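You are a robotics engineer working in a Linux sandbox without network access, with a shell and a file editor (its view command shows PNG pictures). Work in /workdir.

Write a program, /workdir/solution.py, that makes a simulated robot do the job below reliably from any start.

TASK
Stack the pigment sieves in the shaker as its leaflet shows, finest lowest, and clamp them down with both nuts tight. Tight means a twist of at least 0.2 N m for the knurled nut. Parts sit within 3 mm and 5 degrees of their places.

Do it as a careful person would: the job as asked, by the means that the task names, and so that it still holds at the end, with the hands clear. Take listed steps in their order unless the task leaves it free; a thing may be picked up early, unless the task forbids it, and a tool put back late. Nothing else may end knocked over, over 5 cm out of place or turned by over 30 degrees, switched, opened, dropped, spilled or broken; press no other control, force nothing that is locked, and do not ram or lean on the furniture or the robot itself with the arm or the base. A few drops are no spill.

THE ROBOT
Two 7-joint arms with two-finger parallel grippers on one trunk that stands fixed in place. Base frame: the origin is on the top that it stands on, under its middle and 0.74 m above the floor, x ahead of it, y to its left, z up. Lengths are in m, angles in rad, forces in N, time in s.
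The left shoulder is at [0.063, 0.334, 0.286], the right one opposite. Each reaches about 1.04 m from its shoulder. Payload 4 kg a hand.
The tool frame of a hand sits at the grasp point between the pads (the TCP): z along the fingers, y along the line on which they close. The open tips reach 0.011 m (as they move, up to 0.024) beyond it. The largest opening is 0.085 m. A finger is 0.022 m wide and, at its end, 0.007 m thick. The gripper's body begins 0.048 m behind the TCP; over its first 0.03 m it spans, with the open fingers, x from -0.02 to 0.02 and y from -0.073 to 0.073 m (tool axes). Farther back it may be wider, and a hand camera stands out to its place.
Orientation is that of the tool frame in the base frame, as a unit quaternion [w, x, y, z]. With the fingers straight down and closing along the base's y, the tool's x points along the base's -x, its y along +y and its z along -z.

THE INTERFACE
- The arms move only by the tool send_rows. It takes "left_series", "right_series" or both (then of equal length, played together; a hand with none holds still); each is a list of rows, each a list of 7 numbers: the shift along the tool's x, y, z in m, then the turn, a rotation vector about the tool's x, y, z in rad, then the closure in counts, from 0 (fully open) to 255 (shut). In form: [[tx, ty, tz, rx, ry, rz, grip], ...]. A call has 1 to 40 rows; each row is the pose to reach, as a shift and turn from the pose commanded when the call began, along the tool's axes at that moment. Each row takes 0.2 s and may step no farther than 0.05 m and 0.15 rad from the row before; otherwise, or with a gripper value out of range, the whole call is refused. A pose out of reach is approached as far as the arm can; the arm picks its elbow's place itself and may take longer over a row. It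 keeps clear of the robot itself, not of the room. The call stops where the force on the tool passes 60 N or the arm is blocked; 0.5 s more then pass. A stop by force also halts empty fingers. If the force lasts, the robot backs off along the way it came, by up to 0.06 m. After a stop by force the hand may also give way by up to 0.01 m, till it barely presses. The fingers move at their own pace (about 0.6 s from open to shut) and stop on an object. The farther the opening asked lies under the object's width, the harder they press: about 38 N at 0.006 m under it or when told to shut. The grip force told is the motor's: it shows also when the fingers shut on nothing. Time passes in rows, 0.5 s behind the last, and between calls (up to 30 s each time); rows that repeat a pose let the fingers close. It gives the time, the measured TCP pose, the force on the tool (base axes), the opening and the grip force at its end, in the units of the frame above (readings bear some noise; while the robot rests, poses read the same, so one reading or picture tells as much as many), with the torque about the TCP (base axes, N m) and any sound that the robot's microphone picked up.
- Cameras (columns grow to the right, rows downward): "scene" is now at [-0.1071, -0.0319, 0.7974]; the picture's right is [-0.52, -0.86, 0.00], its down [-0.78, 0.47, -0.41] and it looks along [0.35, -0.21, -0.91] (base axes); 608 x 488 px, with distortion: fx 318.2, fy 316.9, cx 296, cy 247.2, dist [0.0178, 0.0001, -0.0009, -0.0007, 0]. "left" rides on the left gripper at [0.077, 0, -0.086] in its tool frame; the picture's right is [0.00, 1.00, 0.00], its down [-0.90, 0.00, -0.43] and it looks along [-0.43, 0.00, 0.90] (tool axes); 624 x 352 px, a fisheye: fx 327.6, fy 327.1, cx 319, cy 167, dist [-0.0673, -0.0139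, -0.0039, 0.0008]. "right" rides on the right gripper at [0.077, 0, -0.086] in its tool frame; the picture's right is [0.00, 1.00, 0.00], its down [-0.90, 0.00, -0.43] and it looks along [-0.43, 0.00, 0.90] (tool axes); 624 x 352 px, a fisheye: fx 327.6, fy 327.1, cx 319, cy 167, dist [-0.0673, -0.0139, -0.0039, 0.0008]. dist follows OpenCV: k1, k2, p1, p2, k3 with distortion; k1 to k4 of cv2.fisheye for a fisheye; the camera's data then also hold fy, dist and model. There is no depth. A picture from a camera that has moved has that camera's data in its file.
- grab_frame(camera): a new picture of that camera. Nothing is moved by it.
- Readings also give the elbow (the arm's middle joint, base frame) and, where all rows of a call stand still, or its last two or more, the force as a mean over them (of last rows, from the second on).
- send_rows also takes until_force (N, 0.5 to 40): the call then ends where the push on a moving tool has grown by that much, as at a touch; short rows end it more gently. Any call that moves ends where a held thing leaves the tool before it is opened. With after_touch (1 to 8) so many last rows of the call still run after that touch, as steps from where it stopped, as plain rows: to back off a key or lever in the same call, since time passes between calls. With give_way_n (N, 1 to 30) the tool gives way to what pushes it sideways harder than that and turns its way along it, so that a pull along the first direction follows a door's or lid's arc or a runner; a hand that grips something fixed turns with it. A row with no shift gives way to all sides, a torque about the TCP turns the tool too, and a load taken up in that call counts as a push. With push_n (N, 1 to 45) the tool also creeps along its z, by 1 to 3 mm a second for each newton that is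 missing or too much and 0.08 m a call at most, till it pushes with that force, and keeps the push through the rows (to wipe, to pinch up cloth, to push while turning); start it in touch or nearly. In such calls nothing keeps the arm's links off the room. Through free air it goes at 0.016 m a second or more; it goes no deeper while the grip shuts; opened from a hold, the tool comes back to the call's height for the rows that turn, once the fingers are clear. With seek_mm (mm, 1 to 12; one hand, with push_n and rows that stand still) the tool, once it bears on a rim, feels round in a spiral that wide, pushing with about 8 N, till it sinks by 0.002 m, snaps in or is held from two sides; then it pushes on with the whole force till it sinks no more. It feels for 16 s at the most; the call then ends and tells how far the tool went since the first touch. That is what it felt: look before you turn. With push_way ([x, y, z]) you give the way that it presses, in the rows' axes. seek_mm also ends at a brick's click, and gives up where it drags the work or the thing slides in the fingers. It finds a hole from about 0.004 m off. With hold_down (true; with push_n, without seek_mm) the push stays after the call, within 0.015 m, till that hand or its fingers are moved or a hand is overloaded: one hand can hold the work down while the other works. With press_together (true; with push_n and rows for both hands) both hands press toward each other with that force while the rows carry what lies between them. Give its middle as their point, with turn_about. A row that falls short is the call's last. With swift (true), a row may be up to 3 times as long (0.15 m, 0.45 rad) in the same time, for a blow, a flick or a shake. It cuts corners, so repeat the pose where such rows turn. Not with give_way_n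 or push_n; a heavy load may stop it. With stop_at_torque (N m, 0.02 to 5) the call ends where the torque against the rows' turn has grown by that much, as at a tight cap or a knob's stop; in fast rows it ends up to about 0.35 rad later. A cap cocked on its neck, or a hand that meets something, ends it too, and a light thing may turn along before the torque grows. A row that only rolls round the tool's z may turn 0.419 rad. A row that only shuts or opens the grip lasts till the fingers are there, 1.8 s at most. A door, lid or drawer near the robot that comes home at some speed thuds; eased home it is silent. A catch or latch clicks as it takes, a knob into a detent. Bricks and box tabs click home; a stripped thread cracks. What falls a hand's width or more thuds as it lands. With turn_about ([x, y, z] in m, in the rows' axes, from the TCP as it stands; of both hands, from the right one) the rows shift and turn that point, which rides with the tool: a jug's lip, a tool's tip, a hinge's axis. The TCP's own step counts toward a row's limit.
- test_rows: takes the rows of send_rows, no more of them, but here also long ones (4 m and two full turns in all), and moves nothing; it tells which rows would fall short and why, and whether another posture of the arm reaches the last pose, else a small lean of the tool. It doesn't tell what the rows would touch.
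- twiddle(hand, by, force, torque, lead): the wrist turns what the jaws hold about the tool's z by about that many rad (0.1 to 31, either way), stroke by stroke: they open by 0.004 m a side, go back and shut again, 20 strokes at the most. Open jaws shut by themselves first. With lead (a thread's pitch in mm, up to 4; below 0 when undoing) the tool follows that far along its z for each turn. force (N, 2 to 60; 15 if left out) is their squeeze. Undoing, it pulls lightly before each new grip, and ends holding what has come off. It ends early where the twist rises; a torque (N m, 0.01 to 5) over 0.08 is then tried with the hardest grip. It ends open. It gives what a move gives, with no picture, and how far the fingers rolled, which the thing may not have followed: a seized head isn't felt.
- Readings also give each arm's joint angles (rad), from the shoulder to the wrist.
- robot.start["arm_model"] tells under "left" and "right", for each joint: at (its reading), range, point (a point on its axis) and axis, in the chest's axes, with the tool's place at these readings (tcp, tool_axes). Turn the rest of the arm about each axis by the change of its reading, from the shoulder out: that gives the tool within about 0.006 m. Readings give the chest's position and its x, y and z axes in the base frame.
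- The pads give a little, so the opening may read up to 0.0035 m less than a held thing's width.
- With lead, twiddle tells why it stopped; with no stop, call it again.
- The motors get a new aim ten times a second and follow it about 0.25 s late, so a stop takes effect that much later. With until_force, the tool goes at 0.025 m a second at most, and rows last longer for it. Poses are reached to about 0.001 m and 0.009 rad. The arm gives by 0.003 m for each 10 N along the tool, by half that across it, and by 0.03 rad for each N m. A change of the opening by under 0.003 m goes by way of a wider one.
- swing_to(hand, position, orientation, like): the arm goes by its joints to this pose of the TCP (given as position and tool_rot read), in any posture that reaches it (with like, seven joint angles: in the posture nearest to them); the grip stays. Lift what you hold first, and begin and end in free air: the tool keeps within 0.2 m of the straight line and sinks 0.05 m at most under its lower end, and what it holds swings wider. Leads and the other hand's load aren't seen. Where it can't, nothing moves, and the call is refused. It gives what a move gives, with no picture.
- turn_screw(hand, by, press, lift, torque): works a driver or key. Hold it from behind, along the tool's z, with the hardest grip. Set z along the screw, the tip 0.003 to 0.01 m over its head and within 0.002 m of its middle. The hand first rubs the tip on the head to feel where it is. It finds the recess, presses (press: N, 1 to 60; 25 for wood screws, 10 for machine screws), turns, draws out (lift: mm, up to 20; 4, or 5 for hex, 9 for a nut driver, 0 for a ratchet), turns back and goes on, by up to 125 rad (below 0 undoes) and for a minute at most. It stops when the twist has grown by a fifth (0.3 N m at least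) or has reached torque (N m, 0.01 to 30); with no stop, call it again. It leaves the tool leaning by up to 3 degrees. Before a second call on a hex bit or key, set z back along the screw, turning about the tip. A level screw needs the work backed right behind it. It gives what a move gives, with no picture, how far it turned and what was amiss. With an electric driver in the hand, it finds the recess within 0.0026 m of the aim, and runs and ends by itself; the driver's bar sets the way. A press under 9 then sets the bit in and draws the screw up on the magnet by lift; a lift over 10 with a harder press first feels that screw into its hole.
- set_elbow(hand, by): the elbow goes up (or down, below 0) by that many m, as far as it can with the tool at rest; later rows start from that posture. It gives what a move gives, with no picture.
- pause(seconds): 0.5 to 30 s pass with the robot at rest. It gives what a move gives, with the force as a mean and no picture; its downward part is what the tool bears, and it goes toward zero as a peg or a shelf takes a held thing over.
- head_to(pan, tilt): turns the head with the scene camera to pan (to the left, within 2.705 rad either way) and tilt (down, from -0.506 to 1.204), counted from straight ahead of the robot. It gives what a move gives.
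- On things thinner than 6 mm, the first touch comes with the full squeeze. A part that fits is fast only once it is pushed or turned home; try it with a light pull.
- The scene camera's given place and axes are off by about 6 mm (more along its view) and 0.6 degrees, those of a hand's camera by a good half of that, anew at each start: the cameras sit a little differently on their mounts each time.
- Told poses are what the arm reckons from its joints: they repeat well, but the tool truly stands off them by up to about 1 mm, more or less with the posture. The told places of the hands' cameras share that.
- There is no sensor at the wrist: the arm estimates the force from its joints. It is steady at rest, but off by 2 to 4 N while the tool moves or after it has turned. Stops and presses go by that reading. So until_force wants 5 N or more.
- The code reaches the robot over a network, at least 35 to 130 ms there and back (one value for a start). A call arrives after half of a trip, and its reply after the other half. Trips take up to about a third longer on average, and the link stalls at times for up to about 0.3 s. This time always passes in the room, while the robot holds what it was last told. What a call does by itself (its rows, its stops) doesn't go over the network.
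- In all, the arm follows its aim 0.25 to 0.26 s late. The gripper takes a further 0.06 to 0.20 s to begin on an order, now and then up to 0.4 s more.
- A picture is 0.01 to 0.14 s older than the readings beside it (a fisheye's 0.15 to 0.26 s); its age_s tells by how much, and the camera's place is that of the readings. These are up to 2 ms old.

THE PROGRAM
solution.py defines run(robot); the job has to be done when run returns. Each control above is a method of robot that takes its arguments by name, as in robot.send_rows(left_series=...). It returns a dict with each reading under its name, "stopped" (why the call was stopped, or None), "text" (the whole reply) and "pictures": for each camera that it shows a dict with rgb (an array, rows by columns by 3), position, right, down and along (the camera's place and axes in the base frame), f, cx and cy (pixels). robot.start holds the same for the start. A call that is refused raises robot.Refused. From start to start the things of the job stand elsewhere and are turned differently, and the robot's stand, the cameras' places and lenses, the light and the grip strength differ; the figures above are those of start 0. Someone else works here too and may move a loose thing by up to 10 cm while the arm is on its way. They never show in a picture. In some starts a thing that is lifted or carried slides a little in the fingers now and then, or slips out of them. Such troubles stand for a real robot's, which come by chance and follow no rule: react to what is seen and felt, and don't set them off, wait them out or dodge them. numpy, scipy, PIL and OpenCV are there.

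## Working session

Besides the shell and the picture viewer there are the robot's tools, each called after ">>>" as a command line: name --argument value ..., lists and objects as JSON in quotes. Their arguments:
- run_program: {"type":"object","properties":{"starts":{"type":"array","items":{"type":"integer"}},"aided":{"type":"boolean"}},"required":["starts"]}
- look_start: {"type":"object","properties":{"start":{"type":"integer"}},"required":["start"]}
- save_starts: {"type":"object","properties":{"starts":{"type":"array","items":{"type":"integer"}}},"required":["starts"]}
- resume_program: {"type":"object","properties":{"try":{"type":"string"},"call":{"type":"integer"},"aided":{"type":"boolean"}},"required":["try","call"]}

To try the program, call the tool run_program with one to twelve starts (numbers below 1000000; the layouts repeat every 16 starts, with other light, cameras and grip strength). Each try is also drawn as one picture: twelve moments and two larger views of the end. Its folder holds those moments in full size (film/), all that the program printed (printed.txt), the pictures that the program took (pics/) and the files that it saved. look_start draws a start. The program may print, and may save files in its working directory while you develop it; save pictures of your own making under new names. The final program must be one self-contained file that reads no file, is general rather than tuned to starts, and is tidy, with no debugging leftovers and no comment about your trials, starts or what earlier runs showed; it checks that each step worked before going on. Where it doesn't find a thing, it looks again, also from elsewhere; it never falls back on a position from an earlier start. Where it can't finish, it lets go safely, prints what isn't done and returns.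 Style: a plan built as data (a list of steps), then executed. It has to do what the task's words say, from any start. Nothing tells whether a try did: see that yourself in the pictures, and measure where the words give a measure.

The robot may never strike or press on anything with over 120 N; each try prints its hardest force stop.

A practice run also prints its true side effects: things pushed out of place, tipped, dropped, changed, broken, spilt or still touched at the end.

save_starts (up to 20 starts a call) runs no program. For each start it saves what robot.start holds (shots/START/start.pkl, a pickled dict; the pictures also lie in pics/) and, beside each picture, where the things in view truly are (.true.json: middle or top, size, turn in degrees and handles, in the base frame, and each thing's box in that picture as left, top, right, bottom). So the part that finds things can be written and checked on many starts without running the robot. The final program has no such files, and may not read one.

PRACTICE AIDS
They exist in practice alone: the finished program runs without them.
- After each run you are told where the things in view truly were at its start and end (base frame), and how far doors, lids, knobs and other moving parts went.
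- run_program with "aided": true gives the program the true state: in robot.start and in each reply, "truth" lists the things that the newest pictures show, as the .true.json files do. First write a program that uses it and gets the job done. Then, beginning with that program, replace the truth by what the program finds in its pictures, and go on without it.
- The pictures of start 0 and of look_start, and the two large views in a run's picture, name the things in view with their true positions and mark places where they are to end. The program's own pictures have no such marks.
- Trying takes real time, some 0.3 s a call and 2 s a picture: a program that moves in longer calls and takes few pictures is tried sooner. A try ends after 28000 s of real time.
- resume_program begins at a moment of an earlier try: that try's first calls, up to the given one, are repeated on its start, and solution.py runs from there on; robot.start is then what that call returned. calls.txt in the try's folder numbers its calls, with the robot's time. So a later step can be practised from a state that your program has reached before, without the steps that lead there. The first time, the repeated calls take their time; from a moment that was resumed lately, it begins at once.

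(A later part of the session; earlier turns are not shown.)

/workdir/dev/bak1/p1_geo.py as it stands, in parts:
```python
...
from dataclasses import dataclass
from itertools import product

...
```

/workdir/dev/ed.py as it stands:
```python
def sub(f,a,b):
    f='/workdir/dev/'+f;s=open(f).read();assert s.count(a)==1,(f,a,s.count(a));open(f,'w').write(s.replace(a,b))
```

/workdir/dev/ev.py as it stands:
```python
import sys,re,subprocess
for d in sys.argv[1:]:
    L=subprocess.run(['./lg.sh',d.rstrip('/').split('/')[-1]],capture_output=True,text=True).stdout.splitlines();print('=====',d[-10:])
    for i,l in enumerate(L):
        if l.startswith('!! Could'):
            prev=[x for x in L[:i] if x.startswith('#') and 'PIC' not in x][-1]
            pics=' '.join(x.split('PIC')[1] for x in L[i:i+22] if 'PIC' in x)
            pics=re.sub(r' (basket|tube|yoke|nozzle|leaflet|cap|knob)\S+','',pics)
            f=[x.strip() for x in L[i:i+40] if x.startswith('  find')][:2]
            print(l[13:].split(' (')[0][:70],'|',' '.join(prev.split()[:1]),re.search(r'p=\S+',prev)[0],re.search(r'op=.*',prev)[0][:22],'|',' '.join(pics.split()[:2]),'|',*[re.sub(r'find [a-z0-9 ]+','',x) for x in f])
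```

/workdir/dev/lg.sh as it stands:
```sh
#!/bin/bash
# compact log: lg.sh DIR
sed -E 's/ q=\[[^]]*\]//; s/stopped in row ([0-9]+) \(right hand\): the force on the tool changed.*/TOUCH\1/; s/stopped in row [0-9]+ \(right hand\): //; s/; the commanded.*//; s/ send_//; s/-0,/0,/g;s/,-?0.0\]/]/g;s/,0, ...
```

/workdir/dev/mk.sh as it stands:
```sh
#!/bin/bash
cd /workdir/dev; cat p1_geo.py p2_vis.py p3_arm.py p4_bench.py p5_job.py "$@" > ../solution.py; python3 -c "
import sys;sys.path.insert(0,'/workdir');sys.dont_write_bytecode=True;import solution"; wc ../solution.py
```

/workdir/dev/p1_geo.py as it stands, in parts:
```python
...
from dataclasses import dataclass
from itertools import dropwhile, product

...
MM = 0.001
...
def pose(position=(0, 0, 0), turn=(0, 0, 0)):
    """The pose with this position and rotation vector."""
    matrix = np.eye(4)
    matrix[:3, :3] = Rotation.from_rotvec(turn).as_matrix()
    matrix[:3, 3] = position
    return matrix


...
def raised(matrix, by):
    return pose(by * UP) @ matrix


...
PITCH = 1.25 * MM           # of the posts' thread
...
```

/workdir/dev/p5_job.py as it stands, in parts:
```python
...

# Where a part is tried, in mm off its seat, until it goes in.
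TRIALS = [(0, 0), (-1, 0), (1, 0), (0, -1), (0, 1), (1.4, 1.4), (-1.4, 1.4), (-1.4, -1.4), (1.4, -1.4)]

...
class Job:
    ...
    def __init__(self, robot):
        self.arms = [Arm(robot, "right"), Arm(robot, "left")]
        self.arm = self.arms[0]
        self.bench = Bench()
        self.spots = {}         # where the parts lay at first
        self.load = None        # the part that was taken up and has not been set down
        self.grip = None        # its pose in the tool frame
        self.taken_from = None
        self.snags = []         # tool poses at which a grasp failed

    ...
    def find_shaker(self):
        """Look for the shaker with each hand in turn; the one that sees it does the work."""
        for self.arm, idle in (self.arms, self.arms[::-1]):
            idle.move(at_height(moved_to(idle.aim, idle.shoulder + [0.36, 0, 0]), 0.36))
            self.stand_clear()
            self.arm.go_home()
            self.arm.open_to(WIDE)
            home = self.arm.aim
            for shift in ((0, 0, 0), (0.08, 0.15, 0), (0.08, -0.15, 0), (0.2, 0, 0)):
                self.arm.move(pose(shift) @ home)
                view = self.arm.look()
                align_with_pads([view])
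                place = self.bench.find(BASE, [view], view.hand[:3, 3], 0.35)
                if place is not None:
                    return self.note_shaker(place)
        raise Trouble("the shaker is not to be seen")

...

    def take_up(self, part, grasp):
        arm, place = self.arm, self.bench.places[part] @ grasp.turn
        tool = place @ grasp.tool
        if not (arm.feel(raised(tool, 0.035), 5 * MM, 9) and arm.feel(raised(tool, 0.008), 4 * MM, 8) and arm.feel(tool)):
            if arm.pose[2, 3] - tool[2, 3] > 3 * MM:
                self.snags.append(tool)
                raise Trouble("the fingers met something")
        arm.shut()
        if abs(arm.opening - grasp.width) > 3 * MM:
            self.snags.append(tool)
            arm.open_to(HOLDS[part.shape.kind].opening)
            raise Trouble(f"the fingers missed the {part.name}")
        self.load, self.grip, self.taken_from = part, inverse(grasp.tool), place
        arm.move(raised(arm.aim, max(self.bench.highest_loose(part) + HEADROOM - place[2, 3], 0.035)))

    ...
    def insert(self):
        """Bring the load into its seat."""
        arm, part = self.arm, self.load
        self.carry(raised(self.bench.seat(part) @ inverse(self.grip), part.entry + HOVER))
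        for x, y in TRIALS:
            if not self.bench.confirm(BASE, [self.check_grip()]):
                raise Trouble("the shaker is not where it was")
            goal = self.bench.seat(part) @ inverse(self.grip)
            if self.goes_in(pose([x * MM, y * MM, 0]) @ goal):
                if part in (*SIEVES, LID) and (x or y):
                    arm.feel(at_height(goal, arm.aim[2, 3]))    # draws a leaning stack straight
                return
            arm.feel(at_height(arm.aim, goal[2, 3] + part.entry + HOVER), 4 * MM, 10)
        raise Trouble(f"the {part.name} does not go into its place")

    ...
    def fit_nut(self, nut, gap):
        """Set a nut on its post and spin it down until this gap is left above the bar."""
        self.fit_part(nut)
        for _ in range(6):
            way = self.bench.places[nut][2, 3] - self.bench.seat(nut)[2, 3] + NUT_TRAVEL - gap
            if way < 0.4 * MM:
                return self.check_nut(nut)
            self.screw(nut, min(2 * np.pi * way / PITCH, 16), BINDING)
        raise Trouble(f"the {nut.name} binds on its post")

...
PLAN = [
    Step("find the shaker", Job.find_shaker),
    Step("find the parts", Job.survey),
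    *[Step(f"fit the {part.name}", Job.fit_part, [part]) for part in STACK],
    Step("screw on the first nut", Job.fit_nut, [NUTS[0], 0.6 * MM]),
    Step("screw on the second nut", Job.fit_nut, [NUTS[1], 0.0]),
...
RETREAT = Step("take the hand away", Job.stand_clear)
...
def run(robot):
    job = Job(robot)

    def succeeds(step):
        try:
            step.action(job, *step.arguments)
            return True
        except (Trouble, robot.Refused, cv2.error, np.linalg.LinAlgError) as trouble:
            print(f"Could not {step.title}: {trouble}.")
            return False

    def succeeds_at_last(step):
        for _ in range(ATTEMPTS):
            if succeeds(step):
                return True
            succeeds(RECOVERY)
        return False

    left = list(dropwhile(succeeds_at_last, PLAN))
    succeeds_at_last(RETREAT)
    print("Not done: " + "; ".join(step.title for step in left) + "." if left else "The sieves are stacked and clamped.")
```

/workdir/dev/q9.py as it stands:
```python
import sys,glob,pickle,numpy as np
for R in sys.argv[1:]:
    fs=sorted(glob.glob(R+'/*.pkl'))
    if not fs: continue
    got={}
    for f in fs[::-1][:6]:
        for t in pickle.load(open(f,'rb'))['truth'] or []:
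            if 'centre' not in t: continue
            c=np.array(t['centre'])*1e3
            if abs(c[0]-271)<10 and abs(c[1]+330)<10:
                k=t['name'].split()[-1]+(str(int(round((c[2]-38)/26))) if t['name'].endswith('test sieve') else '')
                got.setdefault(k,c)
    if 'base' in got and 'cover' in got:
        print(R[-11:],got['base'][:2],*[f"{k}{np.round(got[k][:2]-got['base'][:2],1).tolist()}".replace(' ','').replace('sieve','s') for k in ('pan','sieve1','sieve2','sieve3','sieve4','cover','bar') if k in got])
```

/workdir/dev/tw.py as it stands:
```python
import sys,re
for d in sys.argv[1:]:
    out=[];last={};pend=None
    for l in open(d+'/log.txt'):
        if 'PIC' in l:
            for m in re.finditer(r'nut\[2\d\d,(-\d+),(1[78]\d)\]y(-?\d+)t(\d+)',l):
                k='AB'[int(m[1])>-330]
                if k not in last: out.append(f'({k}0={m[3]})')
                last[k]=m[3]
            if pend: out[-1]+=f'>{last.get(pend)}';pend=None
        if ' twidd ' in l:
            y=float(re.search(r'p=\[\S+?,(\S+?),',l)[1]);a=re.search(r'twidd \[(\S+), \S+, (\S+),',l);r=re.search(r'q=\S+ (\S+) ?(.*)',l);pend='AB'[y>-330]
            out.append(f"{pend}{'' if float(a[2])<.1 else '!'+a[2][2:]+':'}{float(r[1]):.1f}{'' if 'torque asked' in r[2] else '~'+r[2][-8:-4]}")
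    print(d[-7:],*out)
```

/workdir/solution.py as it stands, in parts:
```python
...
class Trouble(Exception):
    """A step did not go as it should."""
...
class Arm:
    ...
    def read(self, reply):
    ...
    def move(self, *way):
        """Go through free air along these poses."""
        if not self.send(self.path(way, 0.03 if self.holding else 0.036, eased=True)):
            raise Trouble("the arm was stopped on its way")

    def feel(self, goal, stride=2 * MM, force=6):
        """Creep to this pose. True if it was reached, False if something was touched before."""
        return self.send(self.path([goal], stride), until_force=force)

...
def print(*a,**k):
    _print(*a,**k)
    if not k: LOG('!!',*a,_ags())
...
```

>>> run_program --starts '[67,68,69,70,71,72]' --aided true

```text
start 67: the program ran to its end; ended at 930 s after 312 calls; force stops 0; side effects: none; picture: runs/031_start67/film.png
truly, at the start (base frame, m): catch pan middle [0.206, -0.085, 0.026], turned 90.0 degrees; test sieve middle [0.321, -0.575, 0.026], turned 112.0 degrees; test sieve middle [0.261, -0.19, 0.026], turned 77.0 degrees; test sieve middle [0.241, -0.475, 0.026], turned 103.0 degrees; test sieve middle [0.336, -0.09, 0.026], turned 68.0 degrees; sieve cover middle [0.201, -0.575, 0.026], turned 90.0 degrees; clamp bar middle [0.416, -0.33, 0.023], turned 90.0 degrees; knurled nut middle [0.391, -0.474, 0.017], turned -90.0 degrees; knurled nut middle [0.391, -0.186, 0.017], turned -90.0 degrees; painting t-shirt middle [0.312, -0.774, 0.038], its own corners (two of the hem, then the upper outer ends) [[0.32, -0.854, 0.006], [0.308, -0.782, 0.005], [0.41, -0.725, 0.005], [0.236, -0.829, 0.005]], the middle of its top edge [0.336, -0.687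, 0.012], 20% lying open; sieve shaker base middle [0.271, -0.33, 0.094], turned 90.0 degrees; sieve board middle [0.301, -0.33, 0.01], turned 90.0 degrees; empty paint tube middle [0.211, 0.098, 0.045], turned 90.0 degrees; basket middle [0.321, -0.778, 0.035], turned 0.0 degrees
truly, at the end (base frame, m): catch pan middle [0.271, -0.33, 0.037], turned 89.0 degrees; test sieve middle [0.271, -0.33, 0.063], turned 90.0 degrees; test sieve middle [0.271, -0.33, 0.089], turned 90.0 degrees; test sieve middle [0.271, -0.331, 0.115], turned 90.0 degrees; test sieve middle [0.272, -0.33, 0.141], turned 88.0 degrees; sieve cover middle [0.271, -0.331, 0.168], turned 90.0 degrees; clamp bar middle [0.272, -0.331, 0.165], turned 90.0 degrees; knurled nut middle [0.271, -0.39, 0.176], turned 89.0 degrees; knurled nut middle [0.271, -0.27, 0.177], turned -61.0 degrees; sieve shaker base middle [0.271, -0.33, 0.094], turned 90.0 degrees; sieve board middle [0.301, -0.33, 0.01], turned 90.0 degrees; brass nozzle middle [0.211, 0.158, 0.029], turned 90.0 degrees; brass screw cap middle [0.206, 0.44, 0.008], turned -90.0 degrees; palm knob middle [0.211, 0.51, 0.012], turned -90.0 degrees
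The sieves are stacked and clamped.

start 68: the program ran to its end; ended at 969 s after 319 calls; force stops 0; side effects: none; picture: runs/031_start68/film.png
truly, at the start (base frame, m): catch pan middle [0.206, -0.085, 0.026], turned 90.0 degrees; test sieve middle [0.321, -0.575, 0.026], turned 112.0 degrees; test sieve middle [0.261, -0.19, 0.026], turned 77.0 degrees; test sieve middle [0.241, -0.475, 0.026], turned 103.0 degrees; test sieve middle [0.336, -0.09, 0.026], turned 68.0 degrees; sieve cover middle [0.201, -0.575, 0.026], turned 90.0 degrees; clamp bar middle [0.416, -0.33, 0.023], turned 90.0 degrees; knurled nut middle [0.391, -0.474, 0.017], turned -90.0 degrees; knurled nut middle [0.391, -0.186, 0.017], turned -90.0 degrees; sieve shaker base middle [0.271, -0.33, 0.094], turned 90.0 degrees; sieve board middle [0.301, -0.33, 0.01], turned 90.0 degrees; painting t-shirt middle [0.312, -0.774, 0.038], its own corners (two of the hem, then the upper outer ends) [[0.32, -0.854, 0.006], [0.309, -0.782, 0.005], [0.41, -0.725, 0.005], [0.236, -0.829, 0.005]], the middle of its top edge [0.336, -0.686, 0.012], 20% lying open; basket middle [0.321, -0.778, 0.035], turned 0.0 degrees
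truly, at the end (base frame, m): catch pan middle [0.271, -0.33, 0.037], turned 89.0 degrees; test sieve middle [0.271, -0.331, 0.063], turned 90.0 degrees; test sieve middle [0.272, -0.331, 0.089], turned 90.0 degrees; test sieve middle [0.272, -0.331, 0.115], turned 90.0 degrees; test sieve middle [0.272, -0.331, 0.141], turned 89.0 degrees; sieve cover middle [0.272, -0.331, 0.168], turned 89.0 degrees; clamp bar middle [0.272, -0.331, 0.165], turned 90.0 degrees; knurled nut middle [0.271, -0.39, 0.176], turned 95.0 degrees; knurled nut middle [0.272, -0.27, 0.177], turned -62.0 degrees; sieve shaker base middle [0.271, -0.33, 0.094], turned 90.0 degrees; sieve board middle [0.301, -0.33, 0.01], turned 90.0 degrees; brass nozzle middle [0.211, 0.158, 0.029], turned 90.0 degrees; brass screw cap middle [0.206, 0.44, 0.008], turned -90.0 degrees
The sieves are stacked and clamped.

start 69: the program ran to its end; ended at 994 s after 339 calls; force stops 0; side effects: none; picture: runs/031_start69/film.png
truly, at the start (base frame, m): catch pan middle [0.206, -0.085, 0.026], turned 90.0 degrees; test sieve middle [0.321, -0.575, 0.026], turned 112.0 degrees; test sieve middle [0.261, -0.19, 0.026], turned 77.0 degrees; test sieve middle [0.241, -0.475, 0.026], turned 103.0 degrees; test sieve middle [0.336, -0.09, 0.026], turned 68.0 degrees; sieve cover middle [0.201, -0.575, 0.026], turned 90.0 degrees; clamp bar middle [0.416, -0.33, 0.023], turned 90.0 degrees; knurled nut middle [0.391, -0.474, 0.017], turned -90.0 degrees; knurled nut middle [0.391, -0.186, 0.017], turned -90.0 degrees; painting t-shirt middle [0.312, -0.774, 0.038], its own corners (two of the hem, then the upper outer ends) [[0.32, -0.854, 0.006], [0.308, -0.782, 0.005],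 [0.41, -0.725, 0.005], [0.236, -0.829, 0.005]], the middle of its top edge [0.336, -0.687, 0.012], 20% lying open; basket middle [0.321, -0.778, 0.035], turned 0.0 degrees; sieve board middle [0.301, -0.33, 0.01], turned 90.0 degrees; sieve shaker base middle [0.271, -0.33, 0.094], turned 90.0 degrees; empty paint tube middle [0.211, 0.098, 0.045], turned 90.0 degrees
truly, at the end (base frame, m): catch pan middle [0.271, -0.33, 0.037], turned 89.0 degrees; test sieve middle [0.272, -0.33, 0.063], turned 91.0 degrees; test sieve middle [0.272, -0.33, 0.089], turned 91.0 degrees; test sieve middle [0.272, -0.33, 0.115], turned 89.0 degrees; test sieve middle [0.272, -0.331, 0.141], turned 89.0 degrees; sieve cover middle [0.273, -0.331, 0.168], turned 90.0 degrees; clamp bar middle [0.272, -0.331, 0.165], turned 90.0 degrees; knurled nut middle [0.271, -0.39, 0.176], turned 93.0 degrees; knurled nut middle [0.271, -0.27, 0.177], turned -58.0 degrees; sieve shaker base middle [0.271, -0.33, 0.094], turned 90.0 degrees; sieve board middle [0.301, -0.33, 0.01], turned 90.0 degrees; brass nozzle middle [0.211, 0.158, 0.029], turned 90.0 degrees; brass screw cap middle [0.206, 0.44, 0.008], turned -90.0 degrees; palm knob middle [0.211, 0.51, 0.012], turned -90.0 degrees
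Could not screw on the second nut: the fingers missed the second nut.
The sieves are stacked and clamped.

start 70: the program ran to its end; ended at 1044 s after 344 calls; force stops 0; side effects: none; picture: runs/031_start70/film.png
truly, at the start (base frame, m): catch pan middle [0.206, -0.085, 0.026], turned 90.0 degrees; test sieve middle [0.321, -0.575, 0.026], turned 112.0 degrees; test sieve middle [0.261, -0.19, 0.026], turned 77.0 degrees; test sieve middle [0.241, -0.475, 0.026], turned 103.0 degrees; test sieve middle [0.336, -0.09, 0.026], turned 68.0 degrees; sieve cover middle [0.201, -0.575, 0.026], turned 90.0 degrees; clamp bar middle [0.416, -0.33, 0.023], turned 90.0 degrees; knurled nut middle [0.391, -0.474, 0.017], turned -90.0 degrees; knurled nut middle [0.391, -0.186, 0.017], turned -90.0 degrees; sieve shaker base middle [0.271, -0.33, 0.094], turned 90.0 degrees; sieve board middle [0.301, -0.33, 0.01], turned 90.0 degrees; painting t-shirt middle [0.312, -0.774, 0.038], its own corners (two of the hem, then the upper outer ends) [[0.32, -0.854, 0.006], [0.309, -0.782, 0.005], [0.41, -0.725, 0.005], [0.236, -0.829, 0.005]], the middle of its top edge [0.336, -0.686, 0.012], 20% lying open; basket middle [0.321, -0.778, 0.035], turned 0.0 degrees; empty paint tube middle [0.211, 0.098, 0.045], turned 90.0 degrees
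truly, at the end (base frame, m): catch pan middle [0.272, -0.33, 0.038], turned 89.0 degrees; test sieve middle [0.271, -0.33, 0.063], turned 90.0 degrees; test sieve middle [0.271, -0.331, 0.089], turned 90.0 degrees; test sieve middle [0.271, -0.331, 0.115], turned 90.0 degrees; test sieve middle [0.271, -0.332, 0.141], turned 88.0 degrees; sieve cover middle [0.271, -0.331, 0.168], turned 89.0 degrees; clamp bar middle [0.272, -0.331, 0.165], turned 90.0 degrees; knurled nut middle [0.271, -0.39, 0.176], turned 131.0 degrees; knurled nut middle [0.271, -0.27, 0.177], turned -61.0 degrees; sieve shaker base middle [0.271, -0.33, 0.094], turned 90.0 degrees; sieve board middle [0.301, -0.33, 0.01], turned 90.0 degrees; brass nozzle middle [0.211, 0.158, 0.029], turned 90.0 degrees; brass screw cap middle [0.206, 0.44, 0.008], turned -90.0 degrees; palm knob middle [0.211, 0.51, 0.012], turned -90.0 degrees
Could not fit the 125 um sieve: the fingers met something.
The sieves are stacked and clamped.

start 71: the program ran to its end; ended at 1100 s after 337 calls; force stops 0; side effects: none; picture: runs/031_start71/film.png
truly, at the start (base frame, m): catch pan middle [0.206, -0.085, 0.026], turned 90.0 degrees; test sieve middle [0.321, -0.575, 0.026], turned 112.0 degrees; test sieve middle [0.261, -0.19, 0.026], turned 77.0 degrees; test sieve middle [0.241, -0.475, 0.026], turned 103.0 degrees; test sieve middle [0.336, -0.09, 0.026], turned 68.0 degrees; sieve cover middle [0.201, -0.575, 0.026], turned 90.0 degrees; clamp bar middle [0.416, -0.33, 0.023], turned 90.0 degrees; knurled nut middle [0.391, -0.474, 0.017], turned -90.0 degrees; knurled nut middle [0.391, -0.186, 0.017], turned -90.0 degrees; sieve board middle [0.301, -0.33, 0.01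], turned 90.0 degrees; sieve shaker base middle [0.271, -0.33, 0.094], turned 90.0 degrees; painting t-shirt middle [0.312, -0.774, 0.038], its own corners (two of the hem, then the upper outer ends) [[0.32, -0.854, 0.006], [0.308, -0.782, 0.005], [0.41, -0.725, 0.005], [0.236, -0.829, 0.005]], the middle of its top edge [0.336, -0.687, 0.012], 20% lying open; empty paint tube middle [0.211, 0.098, 0.045], turned 90.0 degrees; basket middle [0.321, -0.778, 0.035], turned 0.0 degrees; brass nozzle middle [0.211, 0.158, 0.029], turned 90.0 degrees
truly, at the end (base frame, m): catch pan middle [0.271, -0.33, 0.038], turned 89.0 degrees; test sieve middle [0.271, -0.33, 0.063], turned 89.0 degrees; test sieve middle [0.271, -0.331, 0.089], turned 89.0 degrees; test sieve middle [0.271, -0.33, 0.115], turned 88.0 degrees; test sieve middle [0.271, -0.331, 0.141], turned 89.0 degrees; sieve cover middle [0.271, -0.331, 0.168], turned 89.0 degrees; clamp bar middle [0.272, -0.331, 0.165], turned 89.0 degrees; knurled nut middle [0.27, -0.39, 0.176], turned 92.0 degrees; knurled nut middle [0.271, -0.27, 0.177], turned -61.0 degrees; sieve shaker base middle [0.271, -0.33, 0.094], turned 90.0 degrees; sieve board middle [0.301, -0.33, 0.01], turned 90.0 degrees; brass nozzle middle [0.211, 0.158, 0.029], turned 90.0 degrees; brass screw cap middle [0.206, 0.44, 0.008], turned -90.0 degrees; palm knob middle [0.211, 0.51, 0.012], turned -90.0 degrees
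The sieves are stacked and clamped.

start 72: the program ran to its end; ended at 1191 s after 443 calls; force stops 0; side effects: none; picture: runs/031_start72/film.png
truly, at the start (base frame, m): catch pan middle [0.206, -0.085, 0.026], turned 90.0 degrees; test sieve middle [0.321, -0.575, 0.026], turned 112.0 degrees; test sieve middle [0.261, -0.19, 0.026], turned 77.0 degrees; test sieve middle [0.241, -0.475, 0.026], turned 103.0 degrees; test sieve middle [0.336, -0.09, 0.026], turned 68.0 degrees; sieve cover middle [0.201, -0.575, 0.026], turned 90.0 degrees; clamp bar middle [0.416, -0.33, 0.023], turned 90.0 degrees; knurled nut middle [0.391, -0.474, 0.017], turned -90.0 degrees; knurled nut middle [0.391, -0.186, 0.017], turned -90.0 degrees; painting t-shirt middle [0.312, -0.774, 0.038], its own corners (two of the hem, then the upper outer ends) [[0.32, -0.854, 0.006], [0.308, -0.782, 0.005], [0.41, -0.725, 0.005], [0.236, -0.829, 0.005]], the middle of its top edge [0.336, -0.687, 0.012], 20% lying open; basket middle [0.321, -0.778, 0.035], turned 0.0 degrees; sieve shaker base middle [0.271, -0.33, 0.094], turned 90.0 degrees; sieve board middle [0.301, -0.33, 0.01], turned 90.0 degrees; empty paint tube middle [0.211, 0.098, 0.045], turned 90.0 degrees
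truly, at the end (base frame, m): catch pan middle [0.271, -0.329, 0.037], turned 90.0 degrees; test sieve middle [0.272, -0.33, 0.063], turned 91.0 degrees; test sieve middle [0.271, -0.33, 0.089], turned 90.0 degrees; test sieve middle [0.271, -0.33, 0.115], turned 90.0 degrees; test sieve middle [0.271, -0.331, 0.141], turned 88.0 degrees; sieve cover middle [0.271, -0.331, 0.168], turned 90.0 degrees; clamp bar middle [0.272, -0.331, 0.165], turned 90.0 degrees; knurled nut middle [0.271, -0.39, 0.176], turned -115.0 degrees; knurled nut middle [0.271, -0.27, 0.177], turned -38.0 degrees; sieve shaker base middle [0.271, -0.33, 0.094], turned 90.0 degrees; sieve board middle [0.301, -0.33, 0.01], turned 90.0 degrees; brass nozzle middle [0.211, 0.158, 0.029], turned 90.0 degrees; brass screw cap middle [0.206, 0.44, 0.008], turned -90.0 degrees; palm knob middle [0.211, 0.51, 0.012], turned -90.0 degrees; leaflet middle [-0.115, -0.343, 0.133], turned 91.0 degrees
Could not screw on the first nut: it slipped out of the fingers.
Could not screw on the first nut: it slipped out of the fingers.
Could not screw on the second nut: it slipped out of the fingers.
The sieves are stacked and clamped.
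```

```bash
cd /workdir/dev; python3 tw.py ../runs/031_*; python3 q9.py ../runs/031_*; python3 ev.py ../runs/031_*
```

```text
start67 (A0=-90) A15.5~>100 A14.1~>23 (B0=-90) B15.0~>131 B15.0~>-10 B2.7~>-162 A!15:10.1>122 A!4:0.5>90 B!15:2.7>34 B!4:3.1>-61 B!4:0.6>-61 A!3:0.4>89
start68 (A0=-90) A15.5~>99 A14.1~>23 (B0=-91) B15.0~>129 B15.0~>-13 B2.7~>-174 A!15:9.5>167 A!4:3.1>95 A!4:0.2>95 B!15:3.1>27 B!4:3.1>-62 B!4:0.0>-62 A!3:0.2>96
start69 (A0=-90) A15.5~>101 A14.1~>23 (B0=-88) B15.0~>134 B15.0~>-6 B2.7~>-159 A!15:9.9>128 A!4:1.0>93 A!4:0.4>93 B!15:2.5>51 B!4:2.6>-59 B!4:0.6>-58 A!3:0.3>94
start70 (A0=-88) A15.5~>102 A14.1~>22 (B0=-90) B15.0~>130 B15.0~>-11 B2.7~>-164 A!15:9.5>131 A!4:0.7>131 B!15:3.5>16 B!4:2.7>-61 B!4:4.0~>-61 B!4:4.0~>-61 B!3:0.8>-61 A!3:0.4>132
start71 (A0=-90) A15.5~>100 A14.1~>23 (B0=-90) B15.0~>131 B15.0~>-10 B2.7~>-163 A!15:9.8>139 A!4:3.1>92 A!4:3.1>92 A!4:3.1>92 A!3:0.3>92 B!15:3.5>2 B!4:2.6>-61 B!4:4.0~>-61 B!4:0.9>-61 A!3:0.4>93
start72 (A0=67) A15.5~>-103 A14.1~>157 (B0=-68) B15.0~>152 B15.0~>18 B2.7~>-130 A!15:9.1>-90 A!4:1.0>-115 B!15:2.7>74 B!4:2.6>-38 B!4:0.2>-38 A!3:0.0>-115
031_start67 [ 271. -330.] pan[0.0,0.0] s1[0.0,0.0] s2[0.0,0.0] s3[0.0,-1.0] s4[1.0,0.0] cover[0.0,-1.0] bar[1.0,-1.0]
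031_start68 [ 271. -330.] pan[0.0,0.0] s1[0.0,-1.0] s2[1.0,-1.0] s3[1.0,-1.0] s4[1.0,-1.0] cover[1.0,-1.0] bar[1.0,-1.0]
031_start69 [ 271. -330.] pan[0.0,0.0] s1[1.0,0.0] s2[1.0,0.0] s3[1.0,0.0] s4[1.0,-1.0] cover[2.0,-1.0] bar[1.0,-1.0]
031_start70 [ 271. -330.] pan[1.0,0.0] s1[0.0,0.0] s2[0.0,-1.0] s3[0.0,-1.0] s4[0.0,-2.0] cover[0.0,-1.0] bar[1.0,-1.0]
031_start71 [ 271. -330.] pan[0.0,0.0] s1[0.0,0.0] s2[0.0,-1.0] s3[0.0,0.0] s4[0.0,-1.0] cover[0.0,-1.0] bar[1.0,-1.0]
031_start72 [ 271. -330.] pan[0.0,1.0] s1[1.0,0.0] s2[0.0,0.0] s3[0.0,0.0] s4[0.0,-1.0] cover[0.0,-1.0] bar[1.0,-1.0]
===== 31_start67
===== 31_start68
===== 31_start69
screw on the second nut: the fingers missed the second nut.  | #220 p=[392.2,-185.7,35.8] op=40.0 g=0   | nut[428,-224,17]y-88t0 | [429.5,-223.8,9.0]y0.1t0.0 [0.63, 0.72, 0.8, 1.0]
===== 31_start70
fit the 125 um sieve: the fingers met something.  | #49 p=[354.2,-562.7,65.2] op=30.0 g=0  TOUCH7 | sieve[373,-578,26]y111t0 | [372.0,-578.4,9.0]y0.0t0.0 [0.9]
===== 31_start71
===== 31_start72
screw on the first nut: it slipped out of the fingers.  | #202 p=[361.4,-390.1,139.7] op=0.0 g=34  the held  | nut[356,-392,20]y-64t48 | [353.8,-400.3,20.0]y164.0t86.0 [0.67, 0.69, 0.7, 0.71] [351.2,-548.2,24.0]y-0.0t180.0 [0.72, 0.76, 0.89, 1.0]
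screw on the first nut: it slipped out of the fingers.  | #224 p=[319.5,-546.7,71.2] op=0.0 g=34  the held  | nut[351,-548,17]y1t180 | [351.2,-548.2,24.0]y-0.0t180.0 [0.72, 0.76, 0.89, 1.0]
screw on the second nut: it slipped out of the fingers.  | #334 p=[360.1,-271.5,200.9] op=0.0 g=34  the held  | nut[361,-271,17]y-68t0 | [360.7,-271.4,9.0]y0.1t0.0 [0.62, 0.64, 0.75, 1.0]
```

```bash
cd /workdir/dev && python3 - <<'E'
from ed import sub
sub('p5_job.py','min(2 * np.pi * way / PITCH, 16)','min(2 * np.pi * way / PITCH, 15)')
sub('p1_geo.py','from itertools import dropwhile, product','from itertools import product')
sub('p5_job.py','''        except (Trouble, robot.Refused, cv2.error, np.linalg.LinAlgError) as trouble:''','''        except (Trouble, robot.Refused, cv2.error, ValueError) as trouble:''')
sub('p5_job.py','''    left = list(dropwhile(succeeds_at_last, PLAN))
    succeeds_at_last(RETREAT)
    print("Not done: " + "; ".join(step.title for step in left) + "." if left else "The sieves are stacked and clamped.")
''','''    to_do = list(PLAN)
    while to_do and succeeds_at_last(to_do[0]):
        to_do.pop(0)
    if not succeeds_at_last(RETREAT):
        to_do.append(RETREAT)
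    if to_do:
        print(f"Not done: {'; '.join(step.title for step in to_do)}.")
    else:
        print("The sieves are stacked and clamped.")
''')
sub('p5_job.py','''        for self.arm, idle in (self.arms, self.arms[::-1]):
            idle.move(''','''        for working, idle in (self.arms, self.arms[::-1]):
            self.arm = working
            idle.move(''')
sub('p5_job.py','''        if not (arm.feel(raised(tool, 0.035), 5 * MM, 9) and arm.feel(raised(tool, 0.008), 4 * MM, 8) and arm.feel(tool)):
            if arm.pose[2, 3] - tool[2, 3] > 3 * MM:
                self.snags.append(tool)
                raise Trouble("the fingers met something")
''','''        if arm.feel(raised(tool, 0.035), 5 * MM, 9) and arm.feel(raised(tool, 0.008), 4 * MM, 8):
            arm.feel(tool)
        if arm.pose[2, 3] - tool[2, 3] > 3 * MM:
            self.snags.append(tool)
            raise Trouble("the fingers met something")
''')
sub('p5_job.py','''    def take_up(self, part, grasp):
''','''    def take_up(self, part, grasp):
        """Feel down round the part, shut the fingers on it and lift it over the loose parts."""
''')
sub('p5_job.py','# Where a part is tried, in mm off its seat, until it goes in.\nTRIALS =','# Where a part is offered, in mm off its seat, until it goes in.\nNUDGES =')
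sub('p5_job.py','for x, y in TRIALS:','for x, y in NUDGES:')
sub('p5_job.py','# where the parts lay at first','# where the survey found the parts')
E
./mk.sh; cd ..; awk 'length>120{print FILENAME": "FNR": "length}' solution.py; python3 -m pyflakes solution.py 2>&1 | head; python3 - <<'E'
import ast,re,collections
src=open('/workdir/solution.py').read();t=ast.parse(src)
names=[]
for n in ast.walk(t):
    if isinstance(n,(ast.FunctionDef,ast.ClassDef)): names.append(n.name)
for n in t.body:
    if isinstance(n,ast.Assign):
        names+=[x.id for tg in n.targets for x in ast.walk(tg) if isinstance(x,ast.Name)]
print([n for n in names if len(re.findall(r'\b'+n+r'\b',src))<2])
print(re.findall(r'.*(?:truth|open\(|pickle|start \d|trial|earlier|debug).*',src,re.I))
E
```

```text
 1322  7886 64696 ../solution.py
python3.13: No module named pyflakes
[]
[]
```

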